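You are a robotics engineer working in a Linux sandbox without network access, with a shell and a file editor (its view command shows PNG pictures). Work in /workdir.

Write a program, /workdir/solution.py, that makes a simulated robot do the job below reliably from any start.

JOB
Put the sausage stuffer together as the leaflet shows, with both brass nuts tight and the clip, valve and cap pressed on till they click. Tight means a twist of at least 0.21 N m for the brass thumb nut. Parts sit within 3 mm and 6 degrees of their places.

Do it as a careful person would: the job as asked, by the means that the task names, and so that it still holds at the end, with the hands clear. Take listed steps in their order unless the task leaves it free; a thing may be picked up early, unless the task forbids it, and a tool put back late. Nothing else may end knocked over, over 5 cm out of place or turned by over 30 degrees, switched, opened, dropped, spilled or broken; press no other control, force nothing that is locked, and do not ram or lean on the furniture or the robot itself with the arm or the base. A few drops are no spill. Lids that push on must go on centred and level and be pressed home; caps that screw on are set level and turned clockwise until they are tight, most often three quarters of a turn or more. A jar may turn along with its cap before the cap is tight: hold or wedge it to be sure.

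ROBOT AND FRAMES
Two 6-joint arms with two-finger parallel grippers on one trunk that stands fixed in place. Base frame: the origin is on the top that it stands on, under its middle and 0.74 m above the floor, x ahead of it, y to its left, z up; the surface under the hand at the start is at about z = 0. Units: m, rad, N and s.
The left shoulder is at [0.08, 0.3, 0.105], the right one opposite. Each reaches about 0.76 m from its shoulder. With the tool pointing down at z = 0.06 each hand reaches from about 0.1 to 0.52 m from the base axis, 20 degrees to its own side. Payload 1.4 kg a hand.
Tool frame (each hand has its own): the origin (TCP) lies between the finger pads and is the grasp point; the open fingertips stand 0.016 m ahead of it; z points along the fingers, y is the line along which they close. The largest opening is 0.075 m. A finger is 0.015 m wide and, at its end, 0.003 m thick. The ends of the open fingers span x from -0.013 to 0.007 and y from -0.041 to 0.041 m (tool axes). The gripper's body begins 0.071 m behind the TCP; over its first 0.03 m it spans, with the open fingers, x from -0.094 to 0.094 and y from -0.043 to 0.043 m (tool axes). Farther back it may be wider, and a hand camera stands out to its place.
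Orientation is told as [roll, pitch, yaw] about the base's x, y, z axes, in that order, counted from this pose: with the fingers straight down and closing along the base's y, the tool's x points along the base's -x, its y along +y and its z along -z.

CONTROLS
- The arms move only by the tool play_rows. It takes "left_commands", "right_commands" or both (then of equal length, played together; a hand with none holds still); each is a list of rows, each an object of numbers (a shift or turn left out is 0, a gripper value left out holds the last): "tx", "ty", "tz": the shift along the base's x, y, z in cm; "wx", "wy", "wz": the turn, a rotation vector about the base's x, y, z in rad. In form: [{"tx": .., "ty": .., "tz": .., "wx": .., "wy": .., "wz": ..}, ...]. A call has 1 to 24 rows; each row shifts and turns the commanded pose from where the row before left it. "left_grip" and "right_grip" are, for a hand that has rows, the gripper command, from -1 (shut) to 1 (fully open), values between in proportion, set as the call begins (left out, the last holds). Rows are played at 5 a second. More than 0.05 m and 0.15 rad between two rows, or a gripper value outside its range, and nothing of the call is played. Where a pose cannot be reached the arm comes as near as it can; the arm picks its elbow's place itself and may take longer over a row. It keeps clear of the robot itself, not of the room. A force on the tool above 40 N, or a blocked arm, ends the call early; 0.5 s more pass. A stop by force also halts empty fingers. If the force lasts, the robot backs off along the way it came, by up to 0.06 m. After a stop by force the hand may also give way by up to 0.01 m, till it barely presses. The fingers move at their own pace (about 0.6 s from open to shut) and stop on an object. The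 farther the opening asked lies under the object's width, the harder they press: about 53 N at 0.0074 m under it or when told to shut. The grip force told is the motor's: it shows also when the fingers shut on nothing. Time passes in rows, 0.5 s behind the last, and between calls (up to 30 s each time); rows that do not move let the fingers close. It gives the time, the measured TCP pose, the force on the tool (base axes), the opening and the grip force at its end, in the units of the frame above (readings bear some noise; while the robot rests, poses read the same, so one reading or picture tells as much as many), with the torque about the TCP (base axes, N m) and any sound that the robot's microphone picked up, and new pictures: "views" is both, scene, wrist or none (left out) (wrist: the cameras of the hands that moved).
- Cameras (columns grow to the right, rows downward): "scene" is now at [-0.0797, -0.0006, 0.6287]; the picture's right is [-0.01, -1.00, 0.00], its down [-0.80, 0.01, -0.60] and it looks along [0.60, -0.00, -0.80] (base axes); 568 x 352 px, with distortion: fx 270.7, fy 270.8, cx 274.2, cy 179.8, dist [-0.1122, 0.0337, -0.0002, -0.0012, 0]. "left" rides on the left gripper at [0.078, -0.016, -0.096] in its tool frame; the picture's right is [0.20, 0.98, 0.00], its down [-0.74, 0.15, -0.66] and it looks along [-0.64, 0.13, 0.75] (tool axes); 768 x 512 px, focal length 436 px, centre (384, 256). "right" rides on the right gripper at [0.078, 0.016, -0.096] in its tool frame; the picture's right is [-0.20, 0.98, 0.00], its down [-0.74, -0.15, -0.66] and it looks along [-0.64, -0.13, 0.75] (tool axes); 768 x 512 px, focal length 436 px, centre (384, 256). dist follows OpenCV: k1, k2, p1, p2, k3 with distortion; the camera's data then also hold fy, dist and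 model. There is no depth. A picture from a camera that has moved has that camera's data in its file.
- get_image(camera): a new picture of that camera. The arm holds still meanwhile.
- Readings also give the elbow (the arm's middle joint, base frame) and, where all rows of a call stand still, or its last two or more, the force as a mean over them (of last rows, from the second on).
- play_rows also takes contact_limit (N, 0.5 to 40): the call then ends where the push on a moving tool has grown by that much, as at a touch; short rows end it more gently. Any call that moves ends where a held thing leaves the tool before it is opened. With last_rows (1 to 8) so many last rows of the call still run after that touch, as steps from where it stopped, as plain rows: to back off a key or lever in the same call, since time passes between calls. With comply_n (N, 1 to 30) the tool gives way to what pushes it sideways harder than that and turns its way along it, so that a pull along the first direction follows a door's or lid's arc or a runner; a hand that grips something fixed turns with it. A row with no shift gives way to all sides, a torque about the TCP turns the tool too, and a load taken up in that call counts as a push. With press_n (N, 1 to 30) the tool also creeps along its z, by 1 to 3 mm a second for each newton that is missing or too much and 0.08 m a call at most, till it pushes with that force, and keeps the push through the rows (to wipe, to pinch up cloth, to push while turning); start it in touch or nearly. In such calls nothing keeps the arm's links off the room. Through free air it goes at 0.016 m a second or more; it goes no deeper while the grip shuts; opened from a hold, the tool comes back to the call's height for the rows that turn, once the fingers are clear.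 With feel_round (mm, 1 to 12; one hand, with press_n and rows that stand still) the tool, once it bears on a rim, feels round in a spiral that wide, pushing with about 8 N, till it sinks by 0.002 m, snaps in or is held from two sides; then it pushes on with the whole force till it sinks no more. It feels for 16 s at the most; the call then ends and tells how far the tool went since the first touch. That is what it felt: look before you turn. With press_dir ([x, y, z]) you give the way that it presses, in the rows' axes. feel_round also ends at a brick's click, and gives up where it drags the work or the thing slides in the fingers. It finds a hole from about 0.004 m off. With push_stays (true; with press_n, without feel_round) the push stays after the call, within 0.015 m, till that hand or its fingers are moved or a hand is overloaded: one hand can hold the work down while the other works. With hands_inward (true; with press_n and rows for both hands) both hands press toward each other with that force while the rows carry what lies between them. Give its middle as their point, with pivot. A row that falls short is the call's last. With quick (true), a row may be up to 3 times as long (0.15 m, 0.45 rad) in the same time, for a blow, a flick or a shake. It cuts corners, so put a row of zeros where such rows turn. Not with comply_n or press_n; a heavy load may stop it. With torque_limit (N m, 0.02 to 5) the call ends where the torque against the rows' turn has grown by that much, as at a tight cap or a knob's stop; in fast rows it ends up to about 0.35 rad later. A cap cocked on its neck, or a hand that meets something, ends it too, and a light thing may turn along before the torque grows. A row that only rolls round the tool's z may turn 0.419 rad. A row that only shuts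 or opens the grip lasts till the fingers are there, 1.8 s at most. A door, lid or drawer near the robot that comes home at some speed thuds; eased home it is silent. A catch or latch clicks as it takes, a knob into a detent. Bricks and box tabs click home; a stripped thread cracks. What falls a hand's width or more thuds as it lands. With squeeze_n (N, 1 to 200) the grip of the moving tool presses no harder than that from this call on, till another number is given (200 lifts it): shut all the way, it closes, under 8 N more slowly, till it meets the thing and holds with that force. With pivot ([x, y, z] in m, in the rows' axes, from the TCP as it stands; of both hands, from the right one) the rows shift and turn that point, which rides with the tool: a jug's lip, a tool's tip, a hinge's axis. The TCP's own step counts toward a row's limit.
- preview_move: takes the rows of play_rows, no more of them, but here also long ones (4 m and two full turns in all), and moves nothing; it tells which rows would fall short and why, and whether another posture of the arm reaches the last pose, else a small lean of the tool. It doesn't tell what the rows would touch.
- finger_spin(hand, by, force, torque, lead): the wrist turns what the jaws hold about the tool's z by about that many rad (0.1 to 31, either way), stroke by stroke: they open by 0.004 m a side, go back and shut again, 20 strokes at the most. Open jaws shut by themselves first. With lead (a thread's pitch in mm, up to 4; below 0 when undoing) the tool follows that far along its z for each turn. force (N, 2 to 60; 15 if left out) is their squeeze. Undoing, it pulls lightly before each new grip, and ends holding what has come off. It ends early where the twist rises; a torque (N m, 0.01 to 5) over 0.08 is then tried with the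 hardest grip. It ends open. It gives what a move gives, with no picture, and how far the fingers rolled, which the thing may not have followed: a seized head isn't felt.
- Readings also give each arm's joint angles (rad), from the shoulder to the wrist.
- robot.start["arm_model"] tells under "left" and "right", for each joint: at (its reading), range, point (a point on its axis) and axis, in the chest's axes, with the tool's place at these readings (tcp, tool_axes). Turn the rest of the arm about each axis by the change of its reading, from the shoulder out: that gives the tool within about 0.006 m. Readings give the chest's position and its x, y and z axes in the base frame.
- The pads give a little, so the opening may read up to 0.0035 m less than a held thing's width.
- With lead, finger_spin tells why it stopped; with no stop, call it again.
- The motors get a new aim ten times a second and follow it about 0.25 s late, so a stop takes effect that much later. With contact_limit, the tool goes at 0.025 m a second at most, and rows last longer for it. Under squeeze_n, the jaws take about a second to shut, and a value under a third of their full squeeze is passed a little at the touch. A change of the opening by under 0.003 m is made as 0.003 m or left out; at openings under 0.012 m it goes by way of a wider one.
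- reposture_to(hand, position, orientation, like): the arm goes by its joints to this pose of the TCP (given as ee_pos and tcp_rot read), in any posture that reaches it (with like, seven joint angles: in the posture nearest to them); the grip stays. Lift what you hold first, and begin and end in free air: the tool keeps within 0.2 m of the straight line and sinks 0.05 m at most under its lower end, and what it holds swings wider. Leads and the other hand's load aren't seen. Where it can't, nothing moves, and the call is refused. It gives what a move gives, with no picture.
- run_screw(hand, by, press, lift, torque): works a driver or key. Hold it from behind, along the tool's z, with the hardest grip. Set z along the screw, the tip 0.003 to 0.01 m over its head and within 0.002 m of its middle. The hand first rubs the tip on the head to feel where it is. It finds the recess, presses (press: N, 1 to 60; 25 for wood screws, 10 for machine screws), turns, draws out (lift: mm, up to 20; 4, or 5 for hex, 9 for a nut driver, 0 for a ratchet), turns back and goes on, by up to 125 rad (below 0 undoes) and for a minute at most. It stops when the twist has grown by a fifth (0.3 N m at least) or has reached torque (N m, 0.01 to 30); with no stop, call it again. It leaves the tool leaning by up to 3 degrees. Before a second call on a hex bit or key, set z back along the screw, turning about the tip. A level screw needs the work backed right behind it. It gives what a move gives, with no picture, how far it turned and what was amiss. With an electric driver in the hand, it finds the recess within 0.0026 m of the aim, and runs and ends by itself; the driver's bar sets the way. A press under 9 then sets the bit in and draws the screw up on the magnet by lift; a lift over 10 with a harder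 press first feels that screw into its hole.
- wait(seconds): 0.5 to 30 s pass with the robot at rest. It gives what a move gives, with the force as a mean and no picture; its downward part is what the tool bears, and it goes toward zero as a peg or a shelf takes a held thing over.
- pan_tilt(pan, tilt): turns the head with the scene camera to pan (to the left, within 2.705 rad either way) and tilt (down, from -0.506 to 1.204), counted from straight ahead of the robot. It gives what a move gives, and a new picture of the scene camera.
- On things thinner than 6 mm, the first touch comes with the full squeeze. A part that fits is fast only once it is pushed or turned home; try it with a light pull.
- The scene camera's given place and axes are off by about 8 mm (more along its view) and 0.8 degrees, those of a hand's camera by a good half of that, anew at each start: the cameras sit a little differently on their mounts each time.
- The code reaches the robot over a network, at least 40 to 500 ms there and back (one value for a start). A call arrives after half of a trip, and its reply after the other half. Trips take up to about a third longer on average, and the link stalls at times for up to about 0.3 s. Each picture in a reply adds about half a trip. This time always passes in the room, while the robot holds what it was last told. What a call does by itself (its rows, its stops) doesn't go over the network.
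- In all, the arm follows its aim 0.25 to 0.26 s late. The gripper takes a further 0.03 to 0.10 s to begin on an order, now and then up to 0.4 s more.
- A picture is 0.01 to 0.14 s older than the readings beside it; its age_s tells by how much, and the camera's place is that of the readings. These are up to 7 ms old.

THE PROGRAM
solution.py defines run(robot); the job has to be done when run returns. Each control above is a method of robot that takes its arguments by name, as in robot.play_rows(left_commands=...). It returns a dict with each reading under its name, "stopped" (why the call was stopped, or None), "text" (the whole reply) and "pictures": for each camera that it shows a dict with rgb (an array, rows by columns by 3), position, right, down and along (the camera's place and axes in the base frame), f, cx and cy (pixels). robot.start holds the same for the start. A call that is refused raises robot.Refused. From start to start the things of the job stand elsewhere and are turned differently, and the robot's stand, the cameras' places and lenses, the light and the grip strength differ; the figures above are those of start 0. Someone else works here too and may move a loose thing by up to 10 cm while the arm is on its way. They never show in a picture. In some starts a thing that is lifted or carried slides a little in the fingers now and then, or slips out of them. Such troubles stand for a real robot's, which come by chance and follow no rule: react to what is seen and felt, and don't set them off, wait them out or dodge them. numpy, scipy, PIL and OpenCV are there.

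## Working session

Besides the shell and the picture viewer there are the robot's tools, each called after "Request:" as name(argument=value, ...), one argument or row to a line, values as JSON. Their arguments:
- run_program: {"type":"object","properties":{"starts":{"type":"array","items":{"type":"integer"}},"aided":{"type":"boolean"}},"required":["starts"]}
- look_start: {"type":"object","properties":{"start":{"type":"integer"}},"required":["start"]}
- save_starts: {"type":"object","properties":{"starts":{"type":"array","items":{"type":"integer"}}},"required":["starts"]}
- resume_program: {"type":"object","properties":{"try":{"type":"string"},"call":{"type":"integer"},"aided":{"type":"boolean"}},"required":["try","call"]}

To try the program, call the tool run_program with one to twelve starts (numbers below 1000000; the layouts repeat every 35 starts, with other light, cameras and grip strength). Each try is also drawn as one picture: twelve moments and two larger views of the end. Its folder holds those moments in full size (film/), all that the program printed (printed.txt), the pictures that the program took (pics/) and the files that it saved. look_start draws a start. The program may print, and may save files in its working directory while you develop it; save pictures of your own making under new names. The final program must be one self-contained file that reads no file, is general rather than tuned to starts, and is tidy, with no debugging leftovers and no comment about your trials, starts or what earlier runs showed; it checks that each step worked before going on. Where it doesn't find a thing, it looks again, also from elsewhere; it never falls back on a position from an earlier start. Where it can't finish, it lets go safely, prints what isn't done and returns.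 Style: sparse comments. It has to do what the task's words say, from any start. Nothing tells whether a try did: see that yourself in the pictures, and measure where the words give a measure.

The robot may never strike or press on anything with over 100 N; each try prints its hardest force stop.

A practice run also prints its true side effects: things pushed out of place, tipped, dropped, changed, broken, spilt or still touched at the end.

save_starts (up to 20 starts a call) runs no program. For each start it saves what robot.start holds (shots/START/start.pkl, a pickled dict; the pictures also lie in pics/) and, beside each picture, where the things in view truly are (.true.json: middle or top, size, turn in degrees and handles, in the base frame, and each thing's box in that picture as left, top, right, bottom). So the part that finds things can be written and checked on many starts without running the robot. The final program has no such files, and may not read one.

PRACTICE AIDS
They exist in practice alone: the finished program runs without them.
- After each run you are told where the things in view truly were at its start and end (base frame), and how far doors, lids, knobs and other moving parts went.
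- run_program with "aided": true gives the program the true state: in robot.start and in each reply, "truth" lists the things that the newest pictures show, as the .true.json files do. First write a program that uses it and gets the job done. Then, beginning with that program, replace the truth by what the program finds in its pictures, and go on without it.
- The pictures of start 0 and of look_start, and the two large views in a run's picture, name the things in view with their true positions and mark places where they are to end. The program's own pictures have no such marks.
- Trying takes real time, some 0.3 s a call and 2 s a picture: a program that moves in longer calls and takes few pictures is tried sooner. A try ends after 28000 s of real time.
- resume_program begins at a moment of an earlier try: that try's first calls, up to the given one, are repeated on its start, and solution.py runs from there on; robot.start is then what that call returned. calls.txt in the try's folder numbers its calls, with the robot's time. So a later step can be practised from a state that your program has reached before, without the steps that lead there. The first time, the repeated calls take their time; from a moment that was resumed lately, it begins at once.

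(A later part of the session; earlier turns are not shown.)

```bash
cd /workdir && cat src/m_handle.py
```

```text
# ---------------------------------------------------------------- handling parts

GENTLY = dict(contact_limit=12)


def travel(world, arm, goal, then=(), **options):
    """Takes a hand to a pose, provided that the robot will let it go on from there as planned."""
    for _ in range(4):
        path = plan_path(world, arm, goal)
        if arm.allowed(path) and (not len(then) or arm.allowed(path[::-1][::len(path) // 16 + 1][::-1] + list(then))):
            stopped = arm.cruise(path, **options)
            world.other(arm).crowded.clear()
            if stopped:
                arm.crowded.append(arm.angles)
                raise Trouble(f'the {arm.name} arm was stopped on its way: {stopped}')
            return
        if world.clearance(arm, np.array([goal, *then]), arm.width, ignore=world.bodies).min() < -5 * MM:
            break
    world.mishaps.append(then[0] if len(then) else goal)
    raise Trouble(f'the {arm.name} arm would meet the robot')


def park(world, arm):
    if norm(arm.angles - PARKED) > 0.2:
        travel(world, arm, forward(arm.side, PARKED))


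def marks_of(body):
    points = body.shape.cloud
    return apply(body.T, points[np.linspace(0, len(points) - 1, 16).astype(int)])


def go_and_see(world, arm, marks, distance, **wishes):
    """Brings an arm's camera to where it shows the marks; False if there is no such place."""
    for _ in range(3):
        view = plan_view(world, arm, marks, distance, **wishes)
        if view is None:
            break
        try:
            travel(world, arm, view)
            return True
        except Trouble as trouble:
            note('no view', trouble)
            arm.crowded.append(inverse(arm.side, view))
    return False


def line_up(world, body, hold, centre):
    """Takes in that the pads have centred a part and turned its faces flat against them."""
    arm, site, across = hold.arm, hold.site, body.local[1, :3]
    rows, misses, widths = [np.r_[across, np.cross(centre, across)]], [-apply(body.local, centre)[1]], [0.3 * MM]
    for direction, half in ((np.cross(site.axis, EZ), site.half_length), (EZ, site.half_height)):
        if half > 2 and body.kind != 'horn' and not site.rough:
            direction = hold.turn[:3, :3] @ direction
            rows.append(np.r_[0, 0, 0, np.cross(direction, across)])
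            misses.append(-direction @ across)
            widths.append(1.2 * DEG)
    rows = np.array(rows) / np.array(widths)[:, None]
    world.belief.absorb(arm.calibration.guess().inverse() @ body.guess(), rows.T @ rows,
                        rows.T @ np.divide(misses, widths))


def take_hold(world, body, hold):
    """Makes a part ride with the hand that has closed on it."""
    arm, centre = hold.arm, apply(hold.turn, np.multiply(hold.site.centre, MM))
    body.origin, body.rivals = body.T if body.parent is None else body.origin, []
    body.put(body.guess(), 0, arm.calibration)
    lever = adjoint(pose(centre, inv(body.local)[:3, :3]))
    body.loosen(lever @ (spread(2, 15) if hold.site.rough else spread((0.5, 2, 0.5), (3, 1.5, 3))) @ lever.T)
    line_up(world, body, hold, centre)
    arm.held, arm.grasped, arm.held_width = body, centre, arm.width
    arm.changed_load()


def check_held(world, arm, shift=1.0, turn=2.5):
    """Looks at the part in a hand, allowing for it having slid between the pads."""
    if arm.empty:
        raise Trouble(f'the {arm.held.kind} has slipped out')
    arm.held.loosen(arm.sliding(shift, turn))
    world.look(arm, arm.held)


def approach_gap(world, arm, tool, opening):
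    way = np.array([backed(tool, d) for d in (0, 0.006, 0.012, 0.02, 0.035)])
    return world.clearance(arm, way, opening).min() + world.daring


def best_opening(world, arm, tool, width):
    """The opening that leaves most room on both sides of the fingers."""
    openings = np.minimum(width + np.array([NARROW, 0.01, 0.014, 0.02, 0.028]), FULL_OPENING)
    return max(openings, key=lambda jaws: min(approach_gap(world, arm, tool, jaws), 7 * MM) - 0.02 * jaws)


def reach_round(world, body, hold, onward):
    """Puts the open fingers round a part, correcting the aim from ever closer looks."""
    arm, planned = hold.arm, body.T @ hold.tool
    park(world, world.other(arm))
    opening = best_opening(world, arm, planned, hold.site.width * MM)
    travel(world, arm, backed(planned, APPROACH), [planned, shifted(planned, onward)], **arm.jaws(opening))
    for distance in (NEAR, 0.012):
        body.loosen(body.upright_spread((0.7, 0.7, 0.1), (0.1, 0.1, 1)))
        if body not in world.look(arm, body):
            raise Missing(body)
        if distance == NEAR and body.parent is None:
            Finder(world, world.latest, arm.camera).review(body)
        goal = body.T @ hold.tool
        note('pick', body.kind, twist_between(planned, goal), 'opening', opening / MM)
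        if (norm(goal[:3, 3] - planned[:3, 3]) > 10 * MM or norm(twist_between(planned, goal)[3:]) > 15 * DEG
                or approach_gap(world, arm, goal, opening) < 0.3 * MM or reach_cost(arm, goal[None], 1) == np.inf):
            raise Trouble(f'the {body.kind} lies otherwise than planned for')
        arm.settle(backed(goal, distance), within=distance / 8, tries=2, **({} if distance == NEAR else GENTLY))
    arm.glide(goal, 0.004, **GENTLY)
    arm.settle(goal, within=1.3 * MM, tries=2, **GENTLY)
    note('at grasp', arm.miss(goal, np.zeros(3)) @ goal[:3, :3] / MM)
    if norm(arm.miss(goal, np.zeros(3))) > 3 * MM:
        world.mishaps.append(goal)
        raise Trouble(f'the fingers did not get round the {body.kind}')
    return opening


def grasp(world, body, hold, onward):
    arm, opening = hold.arm, reach_round(world, body, hold, onward)
    arm.grip(0)
    note('width', arm.width / MM, hold.site.width)
    least = 5 if hold.site.rough else max(hold.site.width - 4.5, 1)
    if not least < arm.width / MM < hold.site.width + 2.5:
        arm.grip(opening)
        raise Trouble(f'the fingers did not close on the {body.kind}')
    take_hold(world, body, hold)


def pick(world, body, hold):
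    arm, lift = hold.arm, lift_for(world, body)
    grasp(world, body, hold, lift)
    stopped = arm.glide(shifted(arm.T, lift), 0.006)
    if stopped:
        raise Trouble(f'the {body.kind} did not come up: {stopped}')
    check_held(world, arm, 0.5, 2)


def best_place(world, arm, rise, *choices):
    """The best pose to put the held part at, from the first of some sets of poses that has any."""
    grip = Grip(inv(arm.held.local)[None], np.array([arm.width]), np.zeros(1))
    for places in (all_alike(arm.held, places) for places in choices):
        row = cheapest(Holds(world, arm, arm.held, grip, places, rise, False))[2]
        if row is not None:
            return places[row]
    raise Trouble(f'the {arm.held.kind} cannot be put there as it is held')


def let_go(world, arm, parent=None):
    """Opens a hand as far as there is room and draws it back."""
    body = arm.held
    body.put(body.guess(), body.upright_spread(0.6, 1.2), parent)
    arm.held = None
    way = np.array([backed(arm.T, d) for d in (0, 0.012, 0.04)])
    openings = np.minimum(arm.width + np.array([0.016, 0.011, 0.007, 0.0045]), FULL_OPENING)
    roomy = [jaws for jaws in openings if world.clearance(arm, way, jaws, ignore=(body,)).min() > 1.5 * MM]
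    arm.grip(roomy[0] if roomy else openings[-1])
    arm.changed_load()
    arm.retreat(way[2], 0.004)


def put_down(world, arm, *choices):
    """Stands the held part on the best of some free places."""
    park(world, world.other(arm))
    body, T = arm.held, best_place(world, arm, 0.03 * EZ, *choices)
    world.mishaps.append(T @ inv(body.local))
    travel(world, arm, shifted(T, 0.03 * EZ) @ inv(body.local))
    check_held(world, arm)
    arm.settle(shifted(T, 0.008 * EZ) @ inv(body.local), within=2 * MM, tries=2, **GENTLY)
    for _ in range(3):
        arm.glide(shifted(T, -0.001 * EZ) @ inv(body.local), 0.003, contact_limit=8)
        note('put down', (body.T - T)[:3, 3] / MM)
        if (abs(body.middle - apply(T, body.shape.mesh.centre)) < (0.01, 0.01, 0.003)).all():
            break
        check_held(world, arm, 2, 4)
    else:
        if body.middle[2] - apply(T, body.shape.mesh.centre)[2] > 0.008:
            raise Trouble(f'something is in the way of the {body.kind}')
    world.mishaps.pop()
    let_go(world, arm)
    rest_on_table(world, body)
    if body not in world.look(arm, body):
        raise Missing(body)


def rest_on_table(world, body):
    """Takes in that a part has settled on the table in the nearest of its resting poses."""
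    up = body.T[2, :3]
    ways = [rest @ turn for rest in body.shape.rests for turn in body.shape.alike]
    rest = max(ways, key=lambda T: T[2, :3] @ up)
    if body.shape.round and abs(rest[2, 2]) < 0.9:
        rest = rest @ pose(R=rz(swing(up * (1, 1, 0), rest[2, :3])[2]))
    fall = swing(body.T[:3, :3] @ rest[2, :3], EZ)
    level, board = turned(body.T, fall, body.middle), world['board']
    on_board = board.known and (abs(apply(inv(board.T), body.middle)) < board.shape.corners.max(0))[:2].all()
    level[2, 3] = rest[2, 3] + 0.01 * (on_board and level[2, 3] - rest[2, 3] > 0.006)
    body.loosen(body.upright_spread((1.5, 1.5, 1), 3) * (1 + norm(fall) / (12 * DEG)) ** 2)
    world.belief.tie(body.guess(), level, body.upright_spread((300, 300, 0.3), (0.4, 0.4, 300)))


def watch(world, arm, step, way):
    """Brings the other hand's camera to where it shows a seat from the side, clear of a hand's way."""
    observer, mouth = world.other(arm), apply(step.seat, step.nose) + step.entry * step.out
    marks = np.r_[marks_of(step.body)[::2], mouth + 0.012 * ALL_ROUND[::3, 0]]
    for berth in (0.045, 0.08):
        if not go_and_see(world, observer, marks, 0.22, unlike=[mouth - arm.camera.T[:3, 3]], subject=step.body,
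                          others=[arm.T, *way], berth=berth):
            break
        if arm.allowed(way):
            return True
        arm.crowded.clear()
    park(world, observer)
    return False


def withdraw(arm, step):
    arm.retreat(shifted(arm.T, max(step.entry + 0.01 - step.height, 0) * step.out), 0.003, contact_limit=15)


class Insertion:
    """Guides a held part onto its seat, watched by both hands' cameras."""

    def __init__(self, world, arm, step):
        self.world, self.arm, self.step, self.body = world, arm, step, step.body
        self.turn = step.turn if step.engaged else inv(step.seat) @ best_place(world, arm, step.rise, step.seat)
        self.watched = False

    def goal(self, height, aside=0):
        return shifted(self.step.seat @ self.turn, height * self.step.out + aside) @ inv(self.body.local)

    @property
    def nose(self):
        return apply(self.body.local @ inv(self.turn), self.step.nose)

    @property
    def home(self):
        if self.step.clicks:
            return self.step.clicked or self.step.seated()
        return self.step.in_line and self.step.height < (12 if self.body.kind == 'nut' else 5) * MM

    def look(self):
        if self.arm.held and self.arm.empty:
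            raise Trouble(f'the {self.body.kind} has slipped out')
        cameras = (self.arm, self.world.other(self.arm))[:1 + self.watched]
        focus = self.body, self.step.parent, *self.world.riders(self.body)
        seen = [self.body in self.world.look(arm, *focus) for arm in cameras]
        note('look', self.step.name, self.step.error())
        return any(seen)

    def unsettle(self):
        for base in self.world.known:
            if self.step.parent.rides_on(base):
                base.loosen(base.upright_spread((0.2, 0.2, 0.03), (0.05, 0.05, 3 if base.kind == 'piston' else 0.3)))

    def touched(self):
        """Looks again, allowing for the arm, the part and the work having given way."""
        self.arm.calibration.bend()
        self.body.loosen(self.arm.sliding(0.3, 1))
        self.unsettle()
        self.look()

    def check_hold(self):
        world, arm, tools = self.world, self.arm, np.array([self.goal(0), self.goal(max(self.step.height, 0))])
        gap = world.clearance(arm, tools, arm.width, others=[forward(-arm.side, PARKED)], taper=30).min()
        if gap < -2.5 * MM or arm.calibration.room(inverse(arm.side, tools)).min() < -0.05:
            raise Trouble(f'the {self.body.kind} has moved too far in the fingers')

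    def hover(self):
        """Brings the part well above its seat, as it may have slid on the way, and the other camera beside it."""
        world, arm, step = self.world, self.arm, self.step
        way = [self.goal(0), backed(self.goal(0), 0.04)]
        if not step.engaged:
            tops = np.array([self.goal(step.entry + height) for height in (0.03, 0.02, 0.012)])
            park(world, world.other(arm))
            roomy = (reach_cost(arm, tops[:, None]) < 1) & (world.clearance(arm, tops, arm.width) > 5 * MM)
            travel(world, arm, tops[np.argmax(roomy | (False, False, True))], way)
        check_held(world, arm)
        self.watched = watch(world, arm, step, way)
        self.look()

    def coax(self, strokes, centre=0):
        """Rubs the nose in a widening spiral over what it has met, till it sinks."""
        arm, step, effort = self.arm, self.step, 3
        sunk = min(step.height, step.entry) - 0.6 * step.dip - 1.5 * MM
        for k in range(strokes):
            goal = self.goal(step.height, centre + 0.17 * MM * k * rot(0.8 * k * step.out) @ step.seat[:3, 0])
            miss = arm.miss(goal, self.nose)
            pull = effort * miss / max(norm(miss), 1 * MM)
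            stopped = arm.lean(arm.calibration.reading_for(goal) + arm.bias, pull - step.bearing * step.out, self.nose)
            note('   rub', k, miss @ step.seat[:3, :3] / MM, effort, step.error(), arm.force @ step.seat[:3, :3])
            if stopped or step.clicked or step.height < sunk:
                break
            effort = np.clip(effort + np.clip(1.5 * arm.miss(goal, self.nose) @ unit(miss) / MM - 0.5, -2, 1.5), 0, 9)
        arm.relax()
        self.touched()
        note('coaxed', k, step.error())

    def enter(self):
        """Lines the part up and lowers it a little way in, feeling for the opening if it misses."""
        arm, step = self.arm, self.step
        for attempt in range(5):
            arm.settle(self.goal(step.entry + 0.007, step.aside), self.nose, 2 * MM, 2, **GENTLY)
            if not self.look():
                self.body.loosen(arm.sliding(4, 8))
                if not self.look():
                    raise Trouble(f'the {self.body.kind} does not show in the hand')
            self.check_hold()
            arm.glide(self.goal(step.entry + 0.003, step.aside), 0.002, **GENTLY)
            self.look()
            stopped = arm.glide(self.goal(step.entry - step.dip - 2 * MM, step.aside / 3), 0.0015, contact_limit=7)
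            self.touched()
            note('probe', bool(stopped), 'in by', (step.entry - step.height) / MM)
            if not (step.engaged or step.clicked):
                self.coax(22 if attempt else 12)
            if step.engaged or step.clicked:
                return
        raise Trouble(f'the {self.body.kind} does not go in')

    def slide(self):
        """Pushes the part lightly toward its seat, coaxing it past what stops it on the way."""
        arm, step, stalls = self.arm, self.step, 0
        while not step.clicked:
            before = step.height
            stopped = arm.glide(self.goal(-1.5 * MM), 0.003, contact_limit=10)
            self.touched()
            note('slid', bool(stopped))
            if self.body.kind == 'nut' or (step.height < 6 * MM if step.push else step.seated()):
                break
            if step.height > before - 2 * MM:
                stalls += 1
                if stalls > (3 if step.height > 8 * MM else 1):
                    break
                self.check_hold()
                self.coax(20, -arm.miss(self.goal(step.height), self.nose) * (stalls == 2))

    def press(self):
        """Pushes harder and harder, up to the step's force or a click."""
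        arm, step, base = self.arm, self.step, self.arm.aim
        if step.clicked or not step.push:
            return
        for force in np.arange(6, 1.4 * step.push, 5):
            stopped = arm.lean(base, -force * step.out, self.nose)
            note('pressed', force, arm.force, step.error())
            if stopped or step.clicked or arm.force @ step.out > step.push:
                break
        arm.relax()
        self.touched()

    def run(self):
        """Gives whether the part is seen, or was heard, to be on its seat once the hand has let go."""
        world, step = self.world, self.step
        self.hover()
        step.tried = True
        for again in (True, False):
            if not step.engaged:
                try:
                    self.enter()
                except Trouble:
                    world.mishaps.append(self.goal(0))
                    withdraw(self.arm, step)
                    raise
            self.slide()
            self.press()
            if self.home or not again:
                break
            withdraw(self.arm, step)
        if not (step.in_line or step.clicked):
            withdraw(self.arm, step)
            raise Trouble(f'the {self.body.kind} has gone beside its seat')
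        let_go(world, self.arm, step.parent)
        self.body.loosen(self.body.upright_spread((0.5, 0.5, 2), 1))
        if step.clicked:
            step.lock()
        self.unsettle()
        if not self.look() and not step.clicked:
            raise Missing(self.body)
        return step.clicked if step.clicks else step.seated()


class Screwing:
    """Turns a nut down its post in strokes about the upright, with the hand leaning as it has to."""

    TURNS = rz(-np.arange(48) * 7.5 * DEG)
    OPENING, SQUEEZE, DRAG, TIGHT = 0.038, 18, 0.17, 0.33

    def __init__(self, world, step):
        self.world, self.step, self.nut = world, step, step.body
        self.arm, self.tools = self.longest_stroke()

    def on_axis(self, height):
        return shifted(self.step.seat, height * self.step.out)

    def longest_stroke(self):
        """The arm and the tool poses, in the seat's frame, of the best clockwise stroke."""
        world, grasps, options = self.world, grasps_of(self.nut.shape, False), []
        leans = np.round(np.arctan2(grasps.poses[:, 1, 2], -grasps.poses[:, 2, 2]) / DEG)
        lowest = placed_balls(grasps.poses, hand_balls(30))[..., 2].min(1)
        for arm, lean in itertools.product(world.arms, np.unique(leans[abs(leans) < 75])):
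            usable = np.flatnonzero((leans == lean) & (lowest > 3 * MM))
            if not len(usable):
                continue
            k = usable[grasps.costs[usable].argmin()]
            tools = pose(R=self.TURNS) @ grasps.poses[k]
            placed, parked = self.on_axis(0) @ tools, [forward(-arm.side, PARKED)]
            good = arm.calibration.room(inverse(arm.side, np.stack([placed, shifted(placed, 0.012 * EZ)]))).min(0) > 0.1
            good &= mishap_cost(world, placed) < 1.5
            if good.any():
                good[good] = world.clearance(arm, placed[good], self.OPENING, ignore=[self.nut], others=parked,
                                             taper=30) > 2 * MM
            runs = ndimage.label(np.tile(good, 2))[0]
            if runs.any():
                run = np.flatnonzero(runs == np.bincount(runs)[1:].argmax() + 1)[:24] % len(tools)
                options.append((len(run) - 0.7 * grasps.costs[k], arm, tools[run]))
                note('stroke option', arm.name, lean, len(run), grasps.costs[k])
        if not options or max(len(option[2]) for option in options) < 5:
            raise Trouble('there is no room to turn the nut')
        return max(options, key=lambda option: option[0])[1:]

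    def progress(self, tools):
        return np.argmin([norm(twist_between(self.arm.T, T)[3:]) for T in tools])

    def swing_to(self, index):
        """Takes the open fingers round the nut to a pose of the stroke."""
        arm, tools = self.arm, self.on_axis(max(self.step.height, 0)) @ self.tools
        way = np.linspace(self.progress(tools), index, abs(self.progress(tools) - index) + 1).astype(int)
        if arm.follow(shifted(tools[way], 1 * MM * EZ), wait=2, rest=1, **arm.jaws(self.OPENING)):
            raise Trouble('the hand was stopped on its way round the nut')
        if norm(arm.miss(tools[index], np.zeros(3))) > 2.5 * MM:
            arm.settle(tools[index], within=2 * MM, tries=2)

    def take(self, squeeze):
        """Grips the nut at the start of a stroke and gives the stroke's poses."""
        self.swing_to(0)
        self.arm.grip(0, squeeze)
        if abs(self.arm.width - 0.0275) > 3 * MM:
            raise Trouble('the fingers did not close on the nut')
        return self.on_axis(max(self.step.height, 0) - 0.5 * MM) @ self.tools

    def twist(self, tools):
        """Turns through some poses and gives the twist that is left standing; None if the turn was cut short."""
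        stopped = self.arm.follow(tools, free=False, rest=3)
        note('turned', self.progress(self.on_axis(0) @ self.tools), 'torque', self.arm.torque, 'force', self.arm.force, 'width', self.arm.width / MM)
        return None if stopped else self.arm.torque @ self.step.out

    def measure(self):
        self.nut.loosen(spread((0.1, 0.1, 1), 0.1))
        self.arm.calibration.bend()
        self.world.look(self.arm, self.nut, self.step.parent)
        note('look', self.step.error(), [t['centre'] + [t['yaw']] for t in DEV['reply'].get('truth', []) if 'nut' in t['name']])

    def run_down(self):
        """Turns with a light grip, which slips when the nut has landed."""
        for count in range(int(12 * len(self.TURNS) / len(self.tools))):
            twist = self.twist(self.take(self.SQUEEZE))
            dragging = twist is None or twist > self.DRAG
            if dragging or count % 2:
                self.measure()
            if self.step.height < (3 if dragging else 1) * MM:
                return
        raise Trouble('the nut does not run down its thread')

    def tighten(self):
        """Turns with the full grip, bit by bit, and lets go while the twist stands."""
        for _ in range(int(3 * len(self.TURNS) / len(self.tools))):
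            tools, firm = self.take(200), 0
            for k in range(1, len(tools), 3):
                twist = self.twist(tools[k:k + 3])
                if twist is None:
                    break
                firm = firm + 1 if twist > self.TIGHT else 0
                if firm == 2:
                    self.arm.grip(self.OPENING)
                    return
        raise Trouble('the nut does not get tight')

    def run(self):
        world, arm, step = self.world, self.arm, self.step
        door = arm.calibration.room(inverse(arm.side, backed(step.seat @ self.tools, APPROACH))).argmax()
        self.nut.put(step.parent.guess() @ (inv(step.parent.T) @ self.on_axis(step.height)), spread(0.5, 0.5), step.parent)
        reach_round(world, self.nut, Hold(arm, self.tools[door], self.nut.shape.sites[0], np.eye(4)), 0 * EZ)
        try:
            self.run_down()
            self.tighten()
        finally:
            self.swing_to(door)
            arm.glide(backed(arm.T, 0.04), 0.006)
        self.measure()
        return step.seated()
```

```bash
cd /workdir && cat src/h_world.py && cat src/i_find.py
```

```text
# ---------------------------------------------------------------- the scene

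KINDS = ('frame', 'leaflet', 'board', 'barrel', 'yoke', 'piston', 'crank', 'pan', 'horn', 'clip', 'rod', 'cap',
         'nut', 'nut', 'valve')
LEAST_SUPPORT = dict(rod=0.3, barrel=0.38, pan=0.38, crank=0.38, nut=0.38, leaflet=0.35)
LEAST_COLOUR = dict(rod=0, barrel=0.05, pan=0, crank=0.1)
FAR = 0.06
RIVAL_SLACK, RIVAL_MARGIN = ((3, 3, 0.3), (0.4, 0.4, 8)), 28
CRUISING_FLOOR, CLUTTER_HEIGHT, TALL_HEIGHT, TABLE_DEPTH, GROUND_CELL = 0.035, 0.032, 0.28, 0.735, 0.01
GROUND = np.stack(np.meshgrid(np.arange(0, 80), np.arange(-75, 76), 0, indexing='ij'), -1)[:, :, 0] * GROUND_CELL
PARKED = np.array([-0.5, -0.35, 1.2, 1.2, 1.57, 0])


def loaded_hand(opening, load):
    balls = hand_balls(round(opening / MM))
    return balls if load is None else np.r_[balls, np.c_[load, np.full(len(load), 1.5 * MM)]]


def ground_value(grid, points):
    cells = np.clip(np.round((points[..., :2] - GROUND[0, 0, :2]) / GROUND_CELL), 0, np.array(grid.shape) - 1).astype(int)
    return grid[cells[..., 0], cells[..., 1]]


def upright_spread(T, shape, shift, turn):
    """A twist covariance from deviations along and about the base's axes, at a body's middle."""
    A = adjoint(inv(T) @ pose(apply(T, shape.mesh.centre)))
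    return A @ spread(shift, turn) @ A.T


class Body(Node):
    def __init__(self, belief, kind):
        super().__init__(belief, np.eye(4), spread(1, 1))
        self.kind, self.shape, self.known, self.fitted = kind, shapes()[kind], False, False
        self.origin, self.step, self.inspections, self.locked = None, None, 0, False
        self.rivals, self.sights, self.ghosts, self.glimpses = [], [], [], []

    @property
    def middle(self):
        return apply(self.T, self.shape.mesh.centre)

    def upright_spread(self, shift, turn):
        return upright_spread(self.T, self.shape, shift, turn)

    def shows_in(self, seen, share=1.0):
        least = share * LEAST_SUPPORT.get(self.kind, 0.42) + 0.13 * seen.latitude
        return (seen.support >= least and seen.surprise < 28 * share ** 4
                and (self.parent is not None or seen.support > 0.6 or seen.colour >= LEAST_COLOUR.get(self.kind, 0.2)))

    @property
    def doubtful(self):
        """Whether it has yet to be reviewed from another side, or might lie in another way."""
        twice = any(a @ b < np.cos(20 * DEG) for a, b in itertools.combinations(self.sights, 2))
        return self.kind != 'leaflet' and self.parent is None and (bool(self.rivals) or not twice)

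    def covers(self, spot):
        return self.kind != 'board' and norm((apply(self.T, self.shape.cloud) - spot)[:, :2]).min() < 0.015

    def lose(self):
        self.put(self.guess(), 0)
        self.known, self.rivals, self.sights, self.glimpses, self.inspections = False, [], [], [], 0

    def set_down(self, T, shift, turn):
        self.put(Guess(T), 0)
        self.loosen(self.upright_spread(shift, turn))
        self.known = True


class World:
    def __init__(self, robot):
        self.robot, self.belief, self.step, self.daring = robot, Filter(), None, 0
        self.arms = [Arm(self, name, robot.start) for name in ('left', 'right')]
        self.head = Camera(self.belief, Picture(robot.start['pictures']['scene']).told, spread(8, 0.8))
        self.bodies = [Body(self.belief, kind) for kind in KINDS]
        self.relief, self.paper = np.zeros(GROUND.shape[:2]), np.zeros(GROUND.shape[:2], bool)
        self.unseen, self.clutter = np.ones_like(self.relief), np.ones_like(self.relief)
        self.parts = [body for body in self.bodies if body.kind not in ('leaflet', 'board')]
        self.mishaps, self.searched = [], []

    def __getitem__(self, kind):
        return self.bodies[KINDS.index(kind)]

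    @property
    def known(self):
        return [body for body in self.bodies if body.known]

    def riders(self, body):
        return [other for other in self.known if other is not body and other.rides_on(body)]

    @property
    def midline(self):
        return self['frame'].known * self['frame'].middle[1]

    @property
    def floor(self):
        """How high the hands keep on their ways: above all that has not been found."""
        heights = [body.shape.corners[:, 2].max() + 0.02 for body in self.bodies
                   if not body.known and body.kind != 'leaflet']
        return max([CRUISING_FLOOR, *heights])

    def other(self, arm):
        return self.arms[arm is self.arms[0]]

    def call(self, control, **arguments):
        try:
            reply = getattr(self.robot, control)(**arguments)
        except self.robot.Refused as refusal:
            raise Trouble(f'{control} was refused: {refusal}')
        if 'time_s' in reply:
            for arm in self.arms:
                arm.read(reply)
        if self.step and re.search('heard:.*(click|snap)', reply['text']):
            self.step.clicked = self.step.clicks and self.step.tried
        return reply

    def blockers(self, camera, *but):
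        """The meshes that may hide things from a camera, posed in its frame."""
        items = [(hand_mesh(arm.gap_mm), arm.T) for arm in self.arms]
        items += [(body.shape.mesh, body.T) for body in self.known if body not in but]
        view = inv(camera)
        return [(mesh, view @ T) for mesh, T in items]

    def find_mount(self, arm, data):
        """Finds where a hand's camera sits, from the fingers that it shows."""
        picture = Picture(data)
        arm.camera.balance(picture, picture.silhouette(hand_mesh(arm.gap_mm), inv(arm.camera.local)))
        fingers = Shape(finger_lofts(arm.width, np.r_[[0.7 * FINGER[0] + 0.3 * FINGER[1]], FINGER[1:]]))
        guess = arm.camera.guess().inverse() @ arm.calibration.guess()
        seen = sight(picture, fingers, guess.T, self.belief.covariance(guess), [])
        if seen and seen.support > 0.3:
            self.belief.absorb(guess, seen.information, seen.pull)

    def picture(self, arm):
        picture = Picture(self.call('get_image', camera=arm.name)['pictures'][arm.name])
        arm.moved_to(picture.told @ inv(arm.told_mount))
        hand = picture.silhouette(hand_mesh(arm.gap_mm), inv(arm.camera.local))
        arm.camera.balance(picture, hand)
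        if not arm.held:
            picture.blank(hand)
        return picture

    def sight(self, picture, camera, body, shift=np.eye(4), slack=0):
        guess = camera.guess().inverse() @ body.guess() @ shift
        return sight(picture, body.shape, guess.T, self.belief.covariance(guess) + slack, self.blockers(camera.T, body))

    def upsets(self, body):
        """The ways in which a body may have moved unnoticed, each as a shift and a covariance."""
        still = np.eye(4)
        for arm in self.arms:
            if body is arm.held:
                slides = [(pose(-drop * MM * body.T[2, :3]), body.upright_spread(0.5, 1) + arm.sliding(2, 5))
                          for drop in (-10, -5, 5, 10, 15, 21)]
                return [(still, body.upright_spread(3, 8)), *slides,
                        (still, body.upright_spread(1, 3) + arm.sliding(12, 20))]
        if body.parent is None:
            return [(still, body.upright_spread((6, 6, 0.3), (0.5, 0.5, 6)))]
        return [] if body.locked else [(still, body.upright_spread(3, 4))]

    def measure(self, picture, camera, body, in_focus):
        """Fits a body in a picture and takes the result in. Gives whether it was seen."""
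        seen, upset = self.sight(picture, camera, body), None
        if seen is None or 0 < seen.length < (40 if in_focus else 120):
            return False
        there, held = body.shows_in(seen), isinstance(body.parent, Calibration)
        if in_focus and (not there or held and seen.support < 0.6):
            there = there or body.shows_in(seen, 0.8)
            bar = seen.merit + (0.05 if not (there and held) else 0.25 if body.kind == 'rod' else 0.16)
            size = picture.f * body.shape.mesh.radius / norm(body.middle - camera.T[:3, 3])
            ample = max(min(2.5 * size, 250), 0.7 * seen.length)
            for way in self.upsets(body):
                other = self.sight(picture, camera, body, *way)
                if other and other.length > ample and body.shows_in(other) and other.merit > bar:
                    seen, upset, bar, there = other, way, other.merit + 0.01, True
        note('      saw' if there else '      MISSED', body.kind, seen, bool(upset), in_focus)
        if upset:
            body.put(body.guess() @ upset[0], upset[1], body.parent)
        if there:
            self.belief.absorb(camera.guess().inverse() @ body.guess(), seen.information, seen.pull)
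        return there

    def follow_ribs(self, picture, camera, rod):
        arm = self.arms[self.arms[1].held is rod]
        slip = rod_slip(picture, inv(camera.T) @ rod.T, arm.grasped, rod.local[1, :3], self.blockers(camera.T, rod))
        if slip is not None:
            note('RIBS', twist_between(np.eye(4), slip))
            rod.put(rod.guess() @ slip, arm.sliding(2, 5), rod.parent)
            arm.grasped = np.minimum(apply(inv(slip), arm.grasped)[2], 0.126) * EZ

    def reconsider(self, picture, camera, body):
        """Weighs the rival ways in which a body may lie and drops the worst. Gives whether another has won."""
        guess, blockers, ways = camera.guess().inverse() @ body.guess(), self.blockers(camera.T, body), []
        for lead, relative in [(0, np.eye(4)), *body.rivals]:
            prior = guess @ relative
            covariance = self.belief.covariance(prior) + upright_spread(body.T @ relative, body.shape, *RIVAL_SLACK)
            seen = (len(body.rivals) < 5 and sight(picture, body.shape, prior.T, covariance, blockers)
                    or Sighting(picture, body.shape, prior.T, covariance, blockers, prior.T, 10))
            ways.append((lead + seen.evidence, relative, seen))
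        own, kept = ways[0], []
        for way in sorted(ways, key=lambda way: -way[0]):
            if all(body.shape.angle_between(way[2].T, other[2].T) > 12 * DEG for other in kept):
                kept.append(own if body.shape.angle_between(way[2].T, own[2].T) < 12 * DEG else way)
        top, relative, seen = kept[0]
        if camera is self.head:
            kept = [(max(score, top - RIVAL_MARGIN / 2), T, fit) for score, T, fit in kept]
        elif not body.shows_in(seen):
            return False
        body.rivals = [(score - top, inv(relative) @ T) for score, T, _ in kept[1:] if score > top - RIVAL_MARGIN]
        note('rivals', body.kind, 'switched' * (seen is not own[2]), [int(way[0] - top) for way in kept[1:4]], len(body.rivals))
        if seen is not own[2]:
            body.put(body.guess() @ relative, 0)
            body.loosen(body.upright_spread(*RIVAL_SLACK))
        return seen is not own[2]

    def vacated(self, picture, camera, body):
        """Whether bare table shows where a loose body should be."""
        guess = camera.guess().inverse() @ body.guess()
        if body.parent or body.kind == 'rod' or np.trace(self.belief.covariance(guess)[:3, :3]) > body.shape.mesh.radius ** 2 / 3:
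            return False
        points, colours, areas = showing_patches(picture, body.shape, guess.T, self.blockers(camera.T, body))
        areas = areas * (colours == body.shape.key)
        bare = picture.material_at(TABLE, apply(guess.T, points))
        return (areas.sum() > 50 and len(points) > 0.12 * len(body.shape.patches[0])
                and bare @ areas > (0.45 if body.kind in ('frame', 'board') else 0.75) * areas.sum())

    def lose(self, body):
        note('LOST', body.kind)
        if not body.known:
            return
        if body.doubtful:
            body.ghosts.append(body.middle)
        self.unseen = np.maximum(self.unseen, 0.03 + np.exp(-(norm(GROUND - body.middle) / 0.15) ** 2))
        self.searched = [item for item in self.searched if norm(item[0] - body.middle) > 0.15]
        body.lose()

    def look(self, arm, *focus):
        """Takes a picture, updates all that it shows and gives the bodies that were found."""
        self.latest = picture = self.picture(arm)
        for held in (a.held for a in self.arms if a.held):
            held.loosen(spread(0.2, (0.25, 0.25, 1.5 if held.kind == 'piston' else 0.25)))
            if held.kind == 'rod':
                self.follow_ribs(picture, arm.camera, held)
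        found = set()
        for body in sorted(self.known, key=lambda body: (body.kind == 'leaflet', bool(body.rivals), body.kind == 'board')):
            if body.kind == 'leaflet' and not found:
                break
            there = self.measure(picture, arm.camera, body, body in focus)
            if body.rivals and self.reconsider(picture, arm.camera, body):
                there = self.measure(picture, arm.camera, body, body in focus)
            if there:
                found.add(body)
        for body in self.known:
            twins = [other for other in self.known if other.kind == body.kind and other is not body
                     and norm(other.middle - body.middle) < 0.012 and body.parent is None]
            if twins or body not in found and self.vacated(picture, arm.camera, body):
                self.lose(body)
        return found

    def altitude(self, tools, opening, load=None):
        """How far a hand and its load are above the table and its clutter."""
        balls = placed_balls(tools, loaded_hand(opening, load))
        return (balls[..., 2] - balls[..., 3] - ground_value(self.relief, balls)).min(-1)

    def clearance(self, arm, tools, opening, load=None, ignore=(), others=None, taper=0.0, berth=0.03):
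        """The least gap that an arm, its hand and its load leave at each tool pose; wide gaps count as FAR.

        With a taper, gaps count for less the farther they are from the fingertips, as a turn of the tool uses them up.
        """
        if len(tools) > 60:
            return np.concatenate([self.clearance(arm, batch, opening, load, ignore, others, taper, berth)
                                   for batch in np.array_split(tools, len(tools) // 50 + 1)])
        angles, hand = inverse(arm.side, tools), loaded_hand(opening, load)
        balls = np.concatenate([placed_balls(tools, hand), link_balls(arm.side, angles)[:, 2:]], 1)
        weights = 1 / (1 + taper * np.clip(np.r_[norm(hand[:, :3]), np.ones(16)] - 0.02, 0, 0.1))
        centres, radii = np.ascontiguousarray(np.moveaxis(balls[..., :3], -1, 0)), balls[..., 3]
        lows, highs = centres - radii, centres + radii
        coarse = np.flatnonzero((hand[:, 3] > 5 * MM) | (np.arange(len(hand)) % 8 == 0))
        guard = guard_gap(arm.side, angles, balls[:, coarse], balls[:, -12:]) + 0.012
        gap = np.min([np.full(len(tools), FAR), (lows[2] * weights).min(1), TABLE_DEPTH - highs[0].max(1),
                      np.maximum(0.22 * guard, guard - 0.021),
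                      *(0.2 * norm((angles - q) * JOINT_WEIGHT) - 0.02 for q in arm.barred + arm.crowded)], 0)

        def near(points, margin):
< truncated lines 284-333 >
...        if camera is not arm.camera:
                balls.append(placed_balls(arm.T, hand_balls(arm.gap_mm)[-6:]))
            balls = np.concatenate(balls)
            self.robot |= picture.discs(apply(self.view, balls[:, :3]), balls[:, 3])
            self.robot |= grown(picture.silhouette(hand_mesh(arm.gap_mm), self.view @ arm.T), 2)
        self.innocent = np.maximum(picture.materials[TABLE], self.explained())

    def outline(self, body, colours=None):
        if (body, colours) not in self.outlines:
            self.outlines[body, colours] = self.picture.silhouette(body.shape.mesh, self.view @ body.T, colours)
        return self.outlines[body, colours]

    def explained(self, but=()):
        return np.any([self.robot] + [self.outline(body) for body in self.world.known if body.kind not in but], 0)

    def on_plane(self, pixel, height):
        ray = self.picture.rays(pixel) @ self.view[:3, :3]
        return self.eye + ray * (height - self.eye[2]) / min(ray[2], -0.05)

    def shelf(self, body, pixel):
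        """The height of the assembly behind a pixel, if a small part that shows there would lie on it; else 0."""
        ray, fitted = self.picture.rays(pixel), [other for other in self.world.known if other.fitted]
        depth = min([np.inf] + [other.shape.mesh.first_hit(self.view @ other.T, ray[None])[0] for other in fitted])
        height = self.eye[2] + min(depth, 2) * (ray @ self.view[:3, 2])
        return height if height > 0.035 and body.shape.mesh.radius < 0.035 else 0

    def on_ray(self, T, point, pixel):
        """A pose moved over the table until one of its points shows at a pixel."""
        return shifted(T, self.on_plane(pixel, apply(T, point)[2]) - apply(T, point))

    def blobs(self, body):
        """Middles and radii, in pixels, of the unexplained patches that have a body's colour and about its size."""
        picture, mesh, key = self.picture, body.shape.mesh, body.shape.key
        if body.kind == 'leaflet':
            spots = self.world['frame'].middle * EY + [(0.6, y, mesh.centre[2]) for y in (-0.12, 0.12)]
            return [(pixel, 130) for pixel in picture.project(apply(self.view, spots)) if picture.contains(pixel)]
        mask = (picture.materials[key] > 0.4) & ~self.robot
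        for other in self.world.known:
            earlier = KINDS.index(other.kind) <= KINDS.index(body.kind)
            if (other.fitted or earlier) and (body.kind, other.kind) != ('barrel', 'leaflet'):
                mask &= ~grown(self.outline(other, (PAPER, *MISTAKABLE[key])), 1.5)
        mask = cv2.morphologyEx(mask.astype(np.uint8), cv2.MORPH_CLOSE, np.ones((3, 3)))
        _, _, stats, middles = cv2.connectedComponentsWithStats(mask)
        found, level = [], apply(body.shape.rests[0], body.shape.key_point)[2]
        for pixels, middle in zip(4 * stats[1:, cv2.CC_STAT_AREA], 2 * middles[1:] + 0.5):
            spot = self.on_plane(middle, level + self.shelf(body, middle))
            distance = norm(spot - self.eye)
            misfit = abs(np.log(pixels * (distance / picture.f) ** 2 / (mesh.area[mesh.colours == key].sum() / 4)))
            if misfit > 2 or not 0.04 < spot[0] < 0.8 or abs(spot[1]) > 0.75:
                continue
            ring = apply(self.view, spot + (mesh.radius + 0.012) * ALL_ROUND[:, 0])
            apart = self.innocent[picture.half_size_index(ring)].mean()
            if apart > 0.6 and misfit < 1.2:
                body.glimpses.append((spot * (1, 1, 0), apart ** 2 * np.exp(-misfit ** 2)))
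            if apart > 0.4 and distance < CLOSE + 1.5 * mesh.radius + (self.camera is self.world.head):
                found.append((misfit - 2 * apart, middle, np.sqrt(pixels / np.pi)))
        return [blob[1:] for blob in sorted(found, key=lambda blob: blob[0])[:4]]

    def ways_to_lie(self, body, pixel):
        """A body's possible poses at a pixel, and how sure their level (mm) and their tilt (degrees) are."""
        flat = resting_poses(body.shape, np.zeros((1, 3)), body.shape.rests, 15)
        spot, shelf = self.on_plane(pixel, 0.015), self.shelf(body, pixel)
        if body.kind == 'leaflet':
            return flat[flat[:, 0, 1] > 0.85], 4, 2
        if shelf:
            return shifted(flat, shelf * EZ), 5, 8
        for base in (self.world['board'], self.world['frame']):
            if base.known and body.shape.mesh.radius < 0.05:
                if base.shape.distance(apply(inv(base.T), [(*spot[:2], 0.01)]))[0] < body.shape.mesh.radius + 0.006:
                    leaning = [pose(0.004 * EZ, rot(25 * DEG * R[0])) @ flat[0] for R in ALL_ROUND[::3]]
                    return np.r_[flat, shifted(flat, 0.011 * EZ), leaning], 3.5, 8
        return flat, 0.4, 0.4

    def riders(self, body, T):
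        return [(other.shape.mesh, self.view @ T @ inv(body.T) @ other.T) for other in self.world.riders(body)]

    def blockers(self, body, T):
        return self.world.blockers(self.camera.T, body, *self.world.riders(body)) + self.riders(body, T)

    def slide(self, body, T, reach):
        """The best match of a pose that is moved over the table by some pixels and turned a little, and that pose."""
        template = Template(self.picture, body.shape, self.view @ T, self.blockers(body, T))
        if not template.usable:
            return 0, T
        middle = template.points.mean(0)
        poses = [turned(T, angle * DEG * EZ, apply(T, middle)) for angle in (0, -5, 5)]
        scores = np.array([template.scores(self.picture, self.view @ P, reach) for P in poses])
        k, y, x = np.unravel_index(scores.argmax(), scores.shape)
        pixel = self.picture.project(apply(self.view @ T, middle)) + 2 * np.array([x - reach, y - reach])
        return scores.max(), self.on_ray(poses[k], middle, pixel)

    def fit(self, body, T, level, tilt):
        shift, turn = (6, 6, level), (tilt, tilt, 8)
        guess = self.camera.guess().inverse() @ Guess(T)
        covariance = self.world.belief.covariance(guess) + upright_spread(T, body.shape, shift, turn)
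        seen = Sighting(self.picture, body.shape, guess.T, covariance, self.blockers(body, T), guess.T, 10)
        return Candidate(T, shift, turn, seen)

    def candidates(self, body, pixel, radius):
        """Fits of the ways to lie that match a patch of colour about as well as the best one."""
        shape, reach = body.shape, int(min(0.4 * radius + 4, PAD - 5))
        ways, level, tilt = self.ways_to_lie(body, pixel)
        matches = [self.slide(body, self.on_ray(T, shape.key_point, pixel), reach) for T in ways]
        least = max(max(score for score, _ in matches) - 0.1, 0.35)
        return [self.fit(body, self.slide(body, T, 4)[1], level, tilt) for score, T in matches if score > least]

    def rib_runs(self):
        """The best run of ribs in each level direction and upright: its share of ribs and the rod's poses there."""
        def marks_at(points):
            points = apply(self.view, points)
            return rib_marks(self.picture, points) * (norm(points) < CLOSE + 0.06)

        middle, across = self.on_plane(self.picture.c * (1, 0.7), 0.011), np.arange(-0.25, 0.25, 0.003)
        grid = np.stack(np.meshgrid(np.arange(-0.25, 0.25, RIB_STEP), across, 0), -1)[:, :, 0]
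        ways = pose(R=ry(np.array([90, -90]) * DEG)) @ pose(-RIBS_MIDDLE * EZ)
        for T in pose(middle, rz(np.arange(30) * 6 * DEG)):
            shares = cv2.blur(marks_at(apply(T, grid)), (round(RIBS_LENGTH / RIB_STEP), 3),
                              borderType=cv2.BORDER_CONSTANT)
            yield shares.max(), T @ pose(grid.reshape(-1, 3)[shares.argmax()] - 0.005 * EZ) @ ways
        feet = middle * (1, 1, 0) + np.array(list(itertools.product(across, across, [0])))
        heights = RIBS_MIDDLE + np.arange(-RIBS_LENGTH / 2, RIBS_LENGTH / 2, RIB_STEP)
        shares = marks_at(feet[:, None] + heights[:, None] * EZ).mean(1)
        shares = cv2.blur(shares.reshape(len(across), -1), (3, 3))
        yield shares.max(), pose(feet[[shares.argmax()]])

    def ribbed(self, rod):
        """Fits of the rod where a run of its ribs shows on the table, best first."""
        runs = list(self.rib_runs())
        runs = [max(runs[:-1], key=lambda run: run[0]), runs[-1]]
        note('ribbed', *[x for share, ways in runs for x in (share, ways[0, :3, 3] / MM)])
        fits = []
        for T in (self.slide(rod, T, 4)[1] for share, ways in runs for T in ways if share > 0.15):
            gaps = [other.shape.distance(apply(inv(other.T) @ T, rod.shape.cloud)).min() for other in self.world.known]
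            fits.append(self.fit(rod, T, *((4, 6) if min(gaps) < 3 * MM else (0.4, 0.4))))
        note('fits', *[str(fit.seen) + ' ev %.0f' % fit.seen.evidence for fit in fits])
        return sorted((fit for fit in fits if fit.seen.support > 0.3), key=lambda fit: -fit.seen.evidence)

    def credible(self, body, seen, leniency):
        """Whether a fit is good, mostly in view, and surrounded by bare table or by what is known."""
        picture, T = self.picture, self.camera.T @ seen.T
        inside = np.any([picture.silhouette(*item) for item in [(body.shape.mesh, seen.T), *self.riders(body, T)]], 0)
        band = grown(inside, 2 + 3 * picture.coarseness) & ~grown(inside, 1)
        apart = self.innocent[band].mean()
        shown = seen.length / Edges(picture, body.shape.mesh, seen.T, self.riders(body, T), True).length.sum()
        note('candidate', body, seen, shown, apart, self)
        least = np.r_[CREDIBLE[body.kind], 0.65 if body.shape.sites else 0.5] * (1 - 0.25 * leniency)
        least[0] += (0.05 * sum(norm(apply(T, body.shape.mesh.centre) - ghost) < 0.02 for ghost in body.ghosts)
                     - 0.1 * (self.camera is self.world.head))
        return (np.array([seen.support, seen.colour, apart, shown]) > least).all() and seen.surprise < 20

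    def identify(self, body, leniency):
        blobs = [] if body.kind == 'rod' else self.blobs(body)
        if self.camera is self.world.head and KINDS.index(body.kind) >= KINDS.index('piston'):
            return
        groups = [self.candidates(body, *blob) for blob in blobs]
        if body.kind in HOLDERS and self.world['board'].known:
            groups.append([self.fit(body, self.world['board'].T @ pose(HOLDERS[body.kind]), 0.5, 2)])
        if body.step and body.step.tried and body.step.parent.known:
            groups.append([self.fit(body, shifted(body.step.seat, t * body.step.entry * body.step.out), 4, 3)
                           for t in (0, 0.5, 1)])
        groups = [sorted((c for c in group if c.seen.length), key=lambda c: -c.seen.evidence) for group in groups]
        groups = [group for group in groups if group and self.credible(body, group[0].seen, leniency)]
        if body.kind == 'rod' and self.world['board'].known and not groups:
            groups = [group for group in [self.ribbed(body)] if group]
        if groups:
            self.adopt(body, *max(groups, key=lambda group: group[0].seen.merit))

    def adopt(self, body, best, *others):
        world = self.world
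        body.set_down(best.T, np.multiply(best.shift, (3, 3, 1)), best.turn)
        world.belief.absorb(self.camera.guess().inverse() @ body.guess(), best.seen.information, best.seen.pull)
        self.view, self.eye, self.outlines = inv(self.camera.T), self.camera.T[:3, 3], {}
        self.innocent = np.maximum(self.innocent, self.outline(body))
        pixel = self.picture.project(apply(self.view @ body.T, body.shape.key_point))
        body.rivals = [(0, inv(body.T) @ self.on_ray(other.T, body.shape.key_point, pixel)) for other in others]
        body.sights = [] if self.camera is world.head else [unit(body.middle - self.eye)]
        world.reconsider(self.picture, self.camera, body)
        note('FOUND', body.kind, body.middle / MM, best.seen, len(body.rivals))
        for other in world.known:
            if KINDS.index(other.kind) > KINDS.index(body.kind) and not other.fitted and body.shape.sites:
                if body.shape.distance(apply(inv(body.T) @ other.T, other.shape.cloud)).mean() < 4 * MM:
                    other.lose()
        near = norm(GROUND - body.middle * (1, 1, 0)) - body.shape.mesh.radius
        world.clutter[near < 0.03] = np.minimum(world.clutter[near < 0.03], 1)

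    def review(self, body):
        """Tries all ways to lie once more against a body that is well in view."""
        picture, mesh, T = self.picture, body.shape.mesh, self.view @ body.T
        shown, whole = (Edges(picture, mesh, T, *rest).length.sum() for rest in ([self.blockers(body, body.T)], [[], True]))
        if shown < 0.55 * whole or norm(body.middle - self.eye) > CLOSE + mesh.radius:
            return
        body.sights.append(unit(body.middle - self.eye))
        if body.kind != 'rod' and body.middle[2] < body.shape.mesh.radius + 0.02:
            others = self.candidates(body, picture.project(apply(T, body.shape.key_point)), 0)
            body.rivals += [(-1.2 * RIVAL_MARGIN, inv(body.T) @ other.T) for other in others]
            if self.world.reconsider(picture, self.camera, body):
                self.world.measure(picture, self.camera, body, True)

    def chart(self):
        """Notes which parts of the table have been seen, and which of them bear something unknown."""
        world, picture = self.world, self.picture
        cells = picture.half_size_index(apply(self.view, GROUND))
        plain = (picture.materials[TABLE] > 0.3) & (picture.cues[:BINS, PAD:-PAD, PAD:-PAD].max(0) < EDGE)
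        free, bare = ~grown(self.explained(), 4)[cells], ndimage.uniform_filter(plain * 1.0, 5)[cells] > 0.7
        close = (norm(GROUND - self.eye) < CLOSE) & ~grown(self.explained(but=('board', 'frame'))[cells], 2)
        world.clutter[free] = np.where(bare, 0, world.clutter + 1)[free]
        world.unseen[~grown(~(free & bare), 2)] *= 0.1
        if self.camera is world.head:
            world.paper[free] = picture.materials[PAPER][cells][free] > 0.4
        else:
            world.unseen[close] *= 0.35
        tall = (ndimage.uniform_filter(world.paper * 1.0, (15, 7)) > 0.6) & (GROUND[..., 0] > 0.53)
        dense = ndimage.binary_opening(ndimage.uniform_filter((world.clutter > 1) * 1.0, 5) > 0.4, np.ones((3, 3)))
        cluttered = grown(dense, 1)
        for body in world.known:
            if body.shape.mesh.radius < 0.05:
                cluttered &= norm(GROUND - body.middle * (1, 1, 0)) > body.shape.mesh.radius + 0.012
        outskirts = (GROUND[..., 0] > 0.5) & (abs(GROUND[..., 1] - world.midline) > 0.62)
        world.relief = np.maximum((grown(tall, 4) | outskirts) * TALL_HEIGHT, cluttered * CLUTTER_HEIGHT)


def scan(world, picture, camera, leniency=0, found=()):
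    finder = Finder(world, picture, camera)
    for body in world.bodies:
        if not body.known:
            finder.identify(body, leniency)
        elif body in found and (body.doubtful or body.kind == 'board' and not world['rod'].known):
            finder.review(body)
    finder.chart()
```

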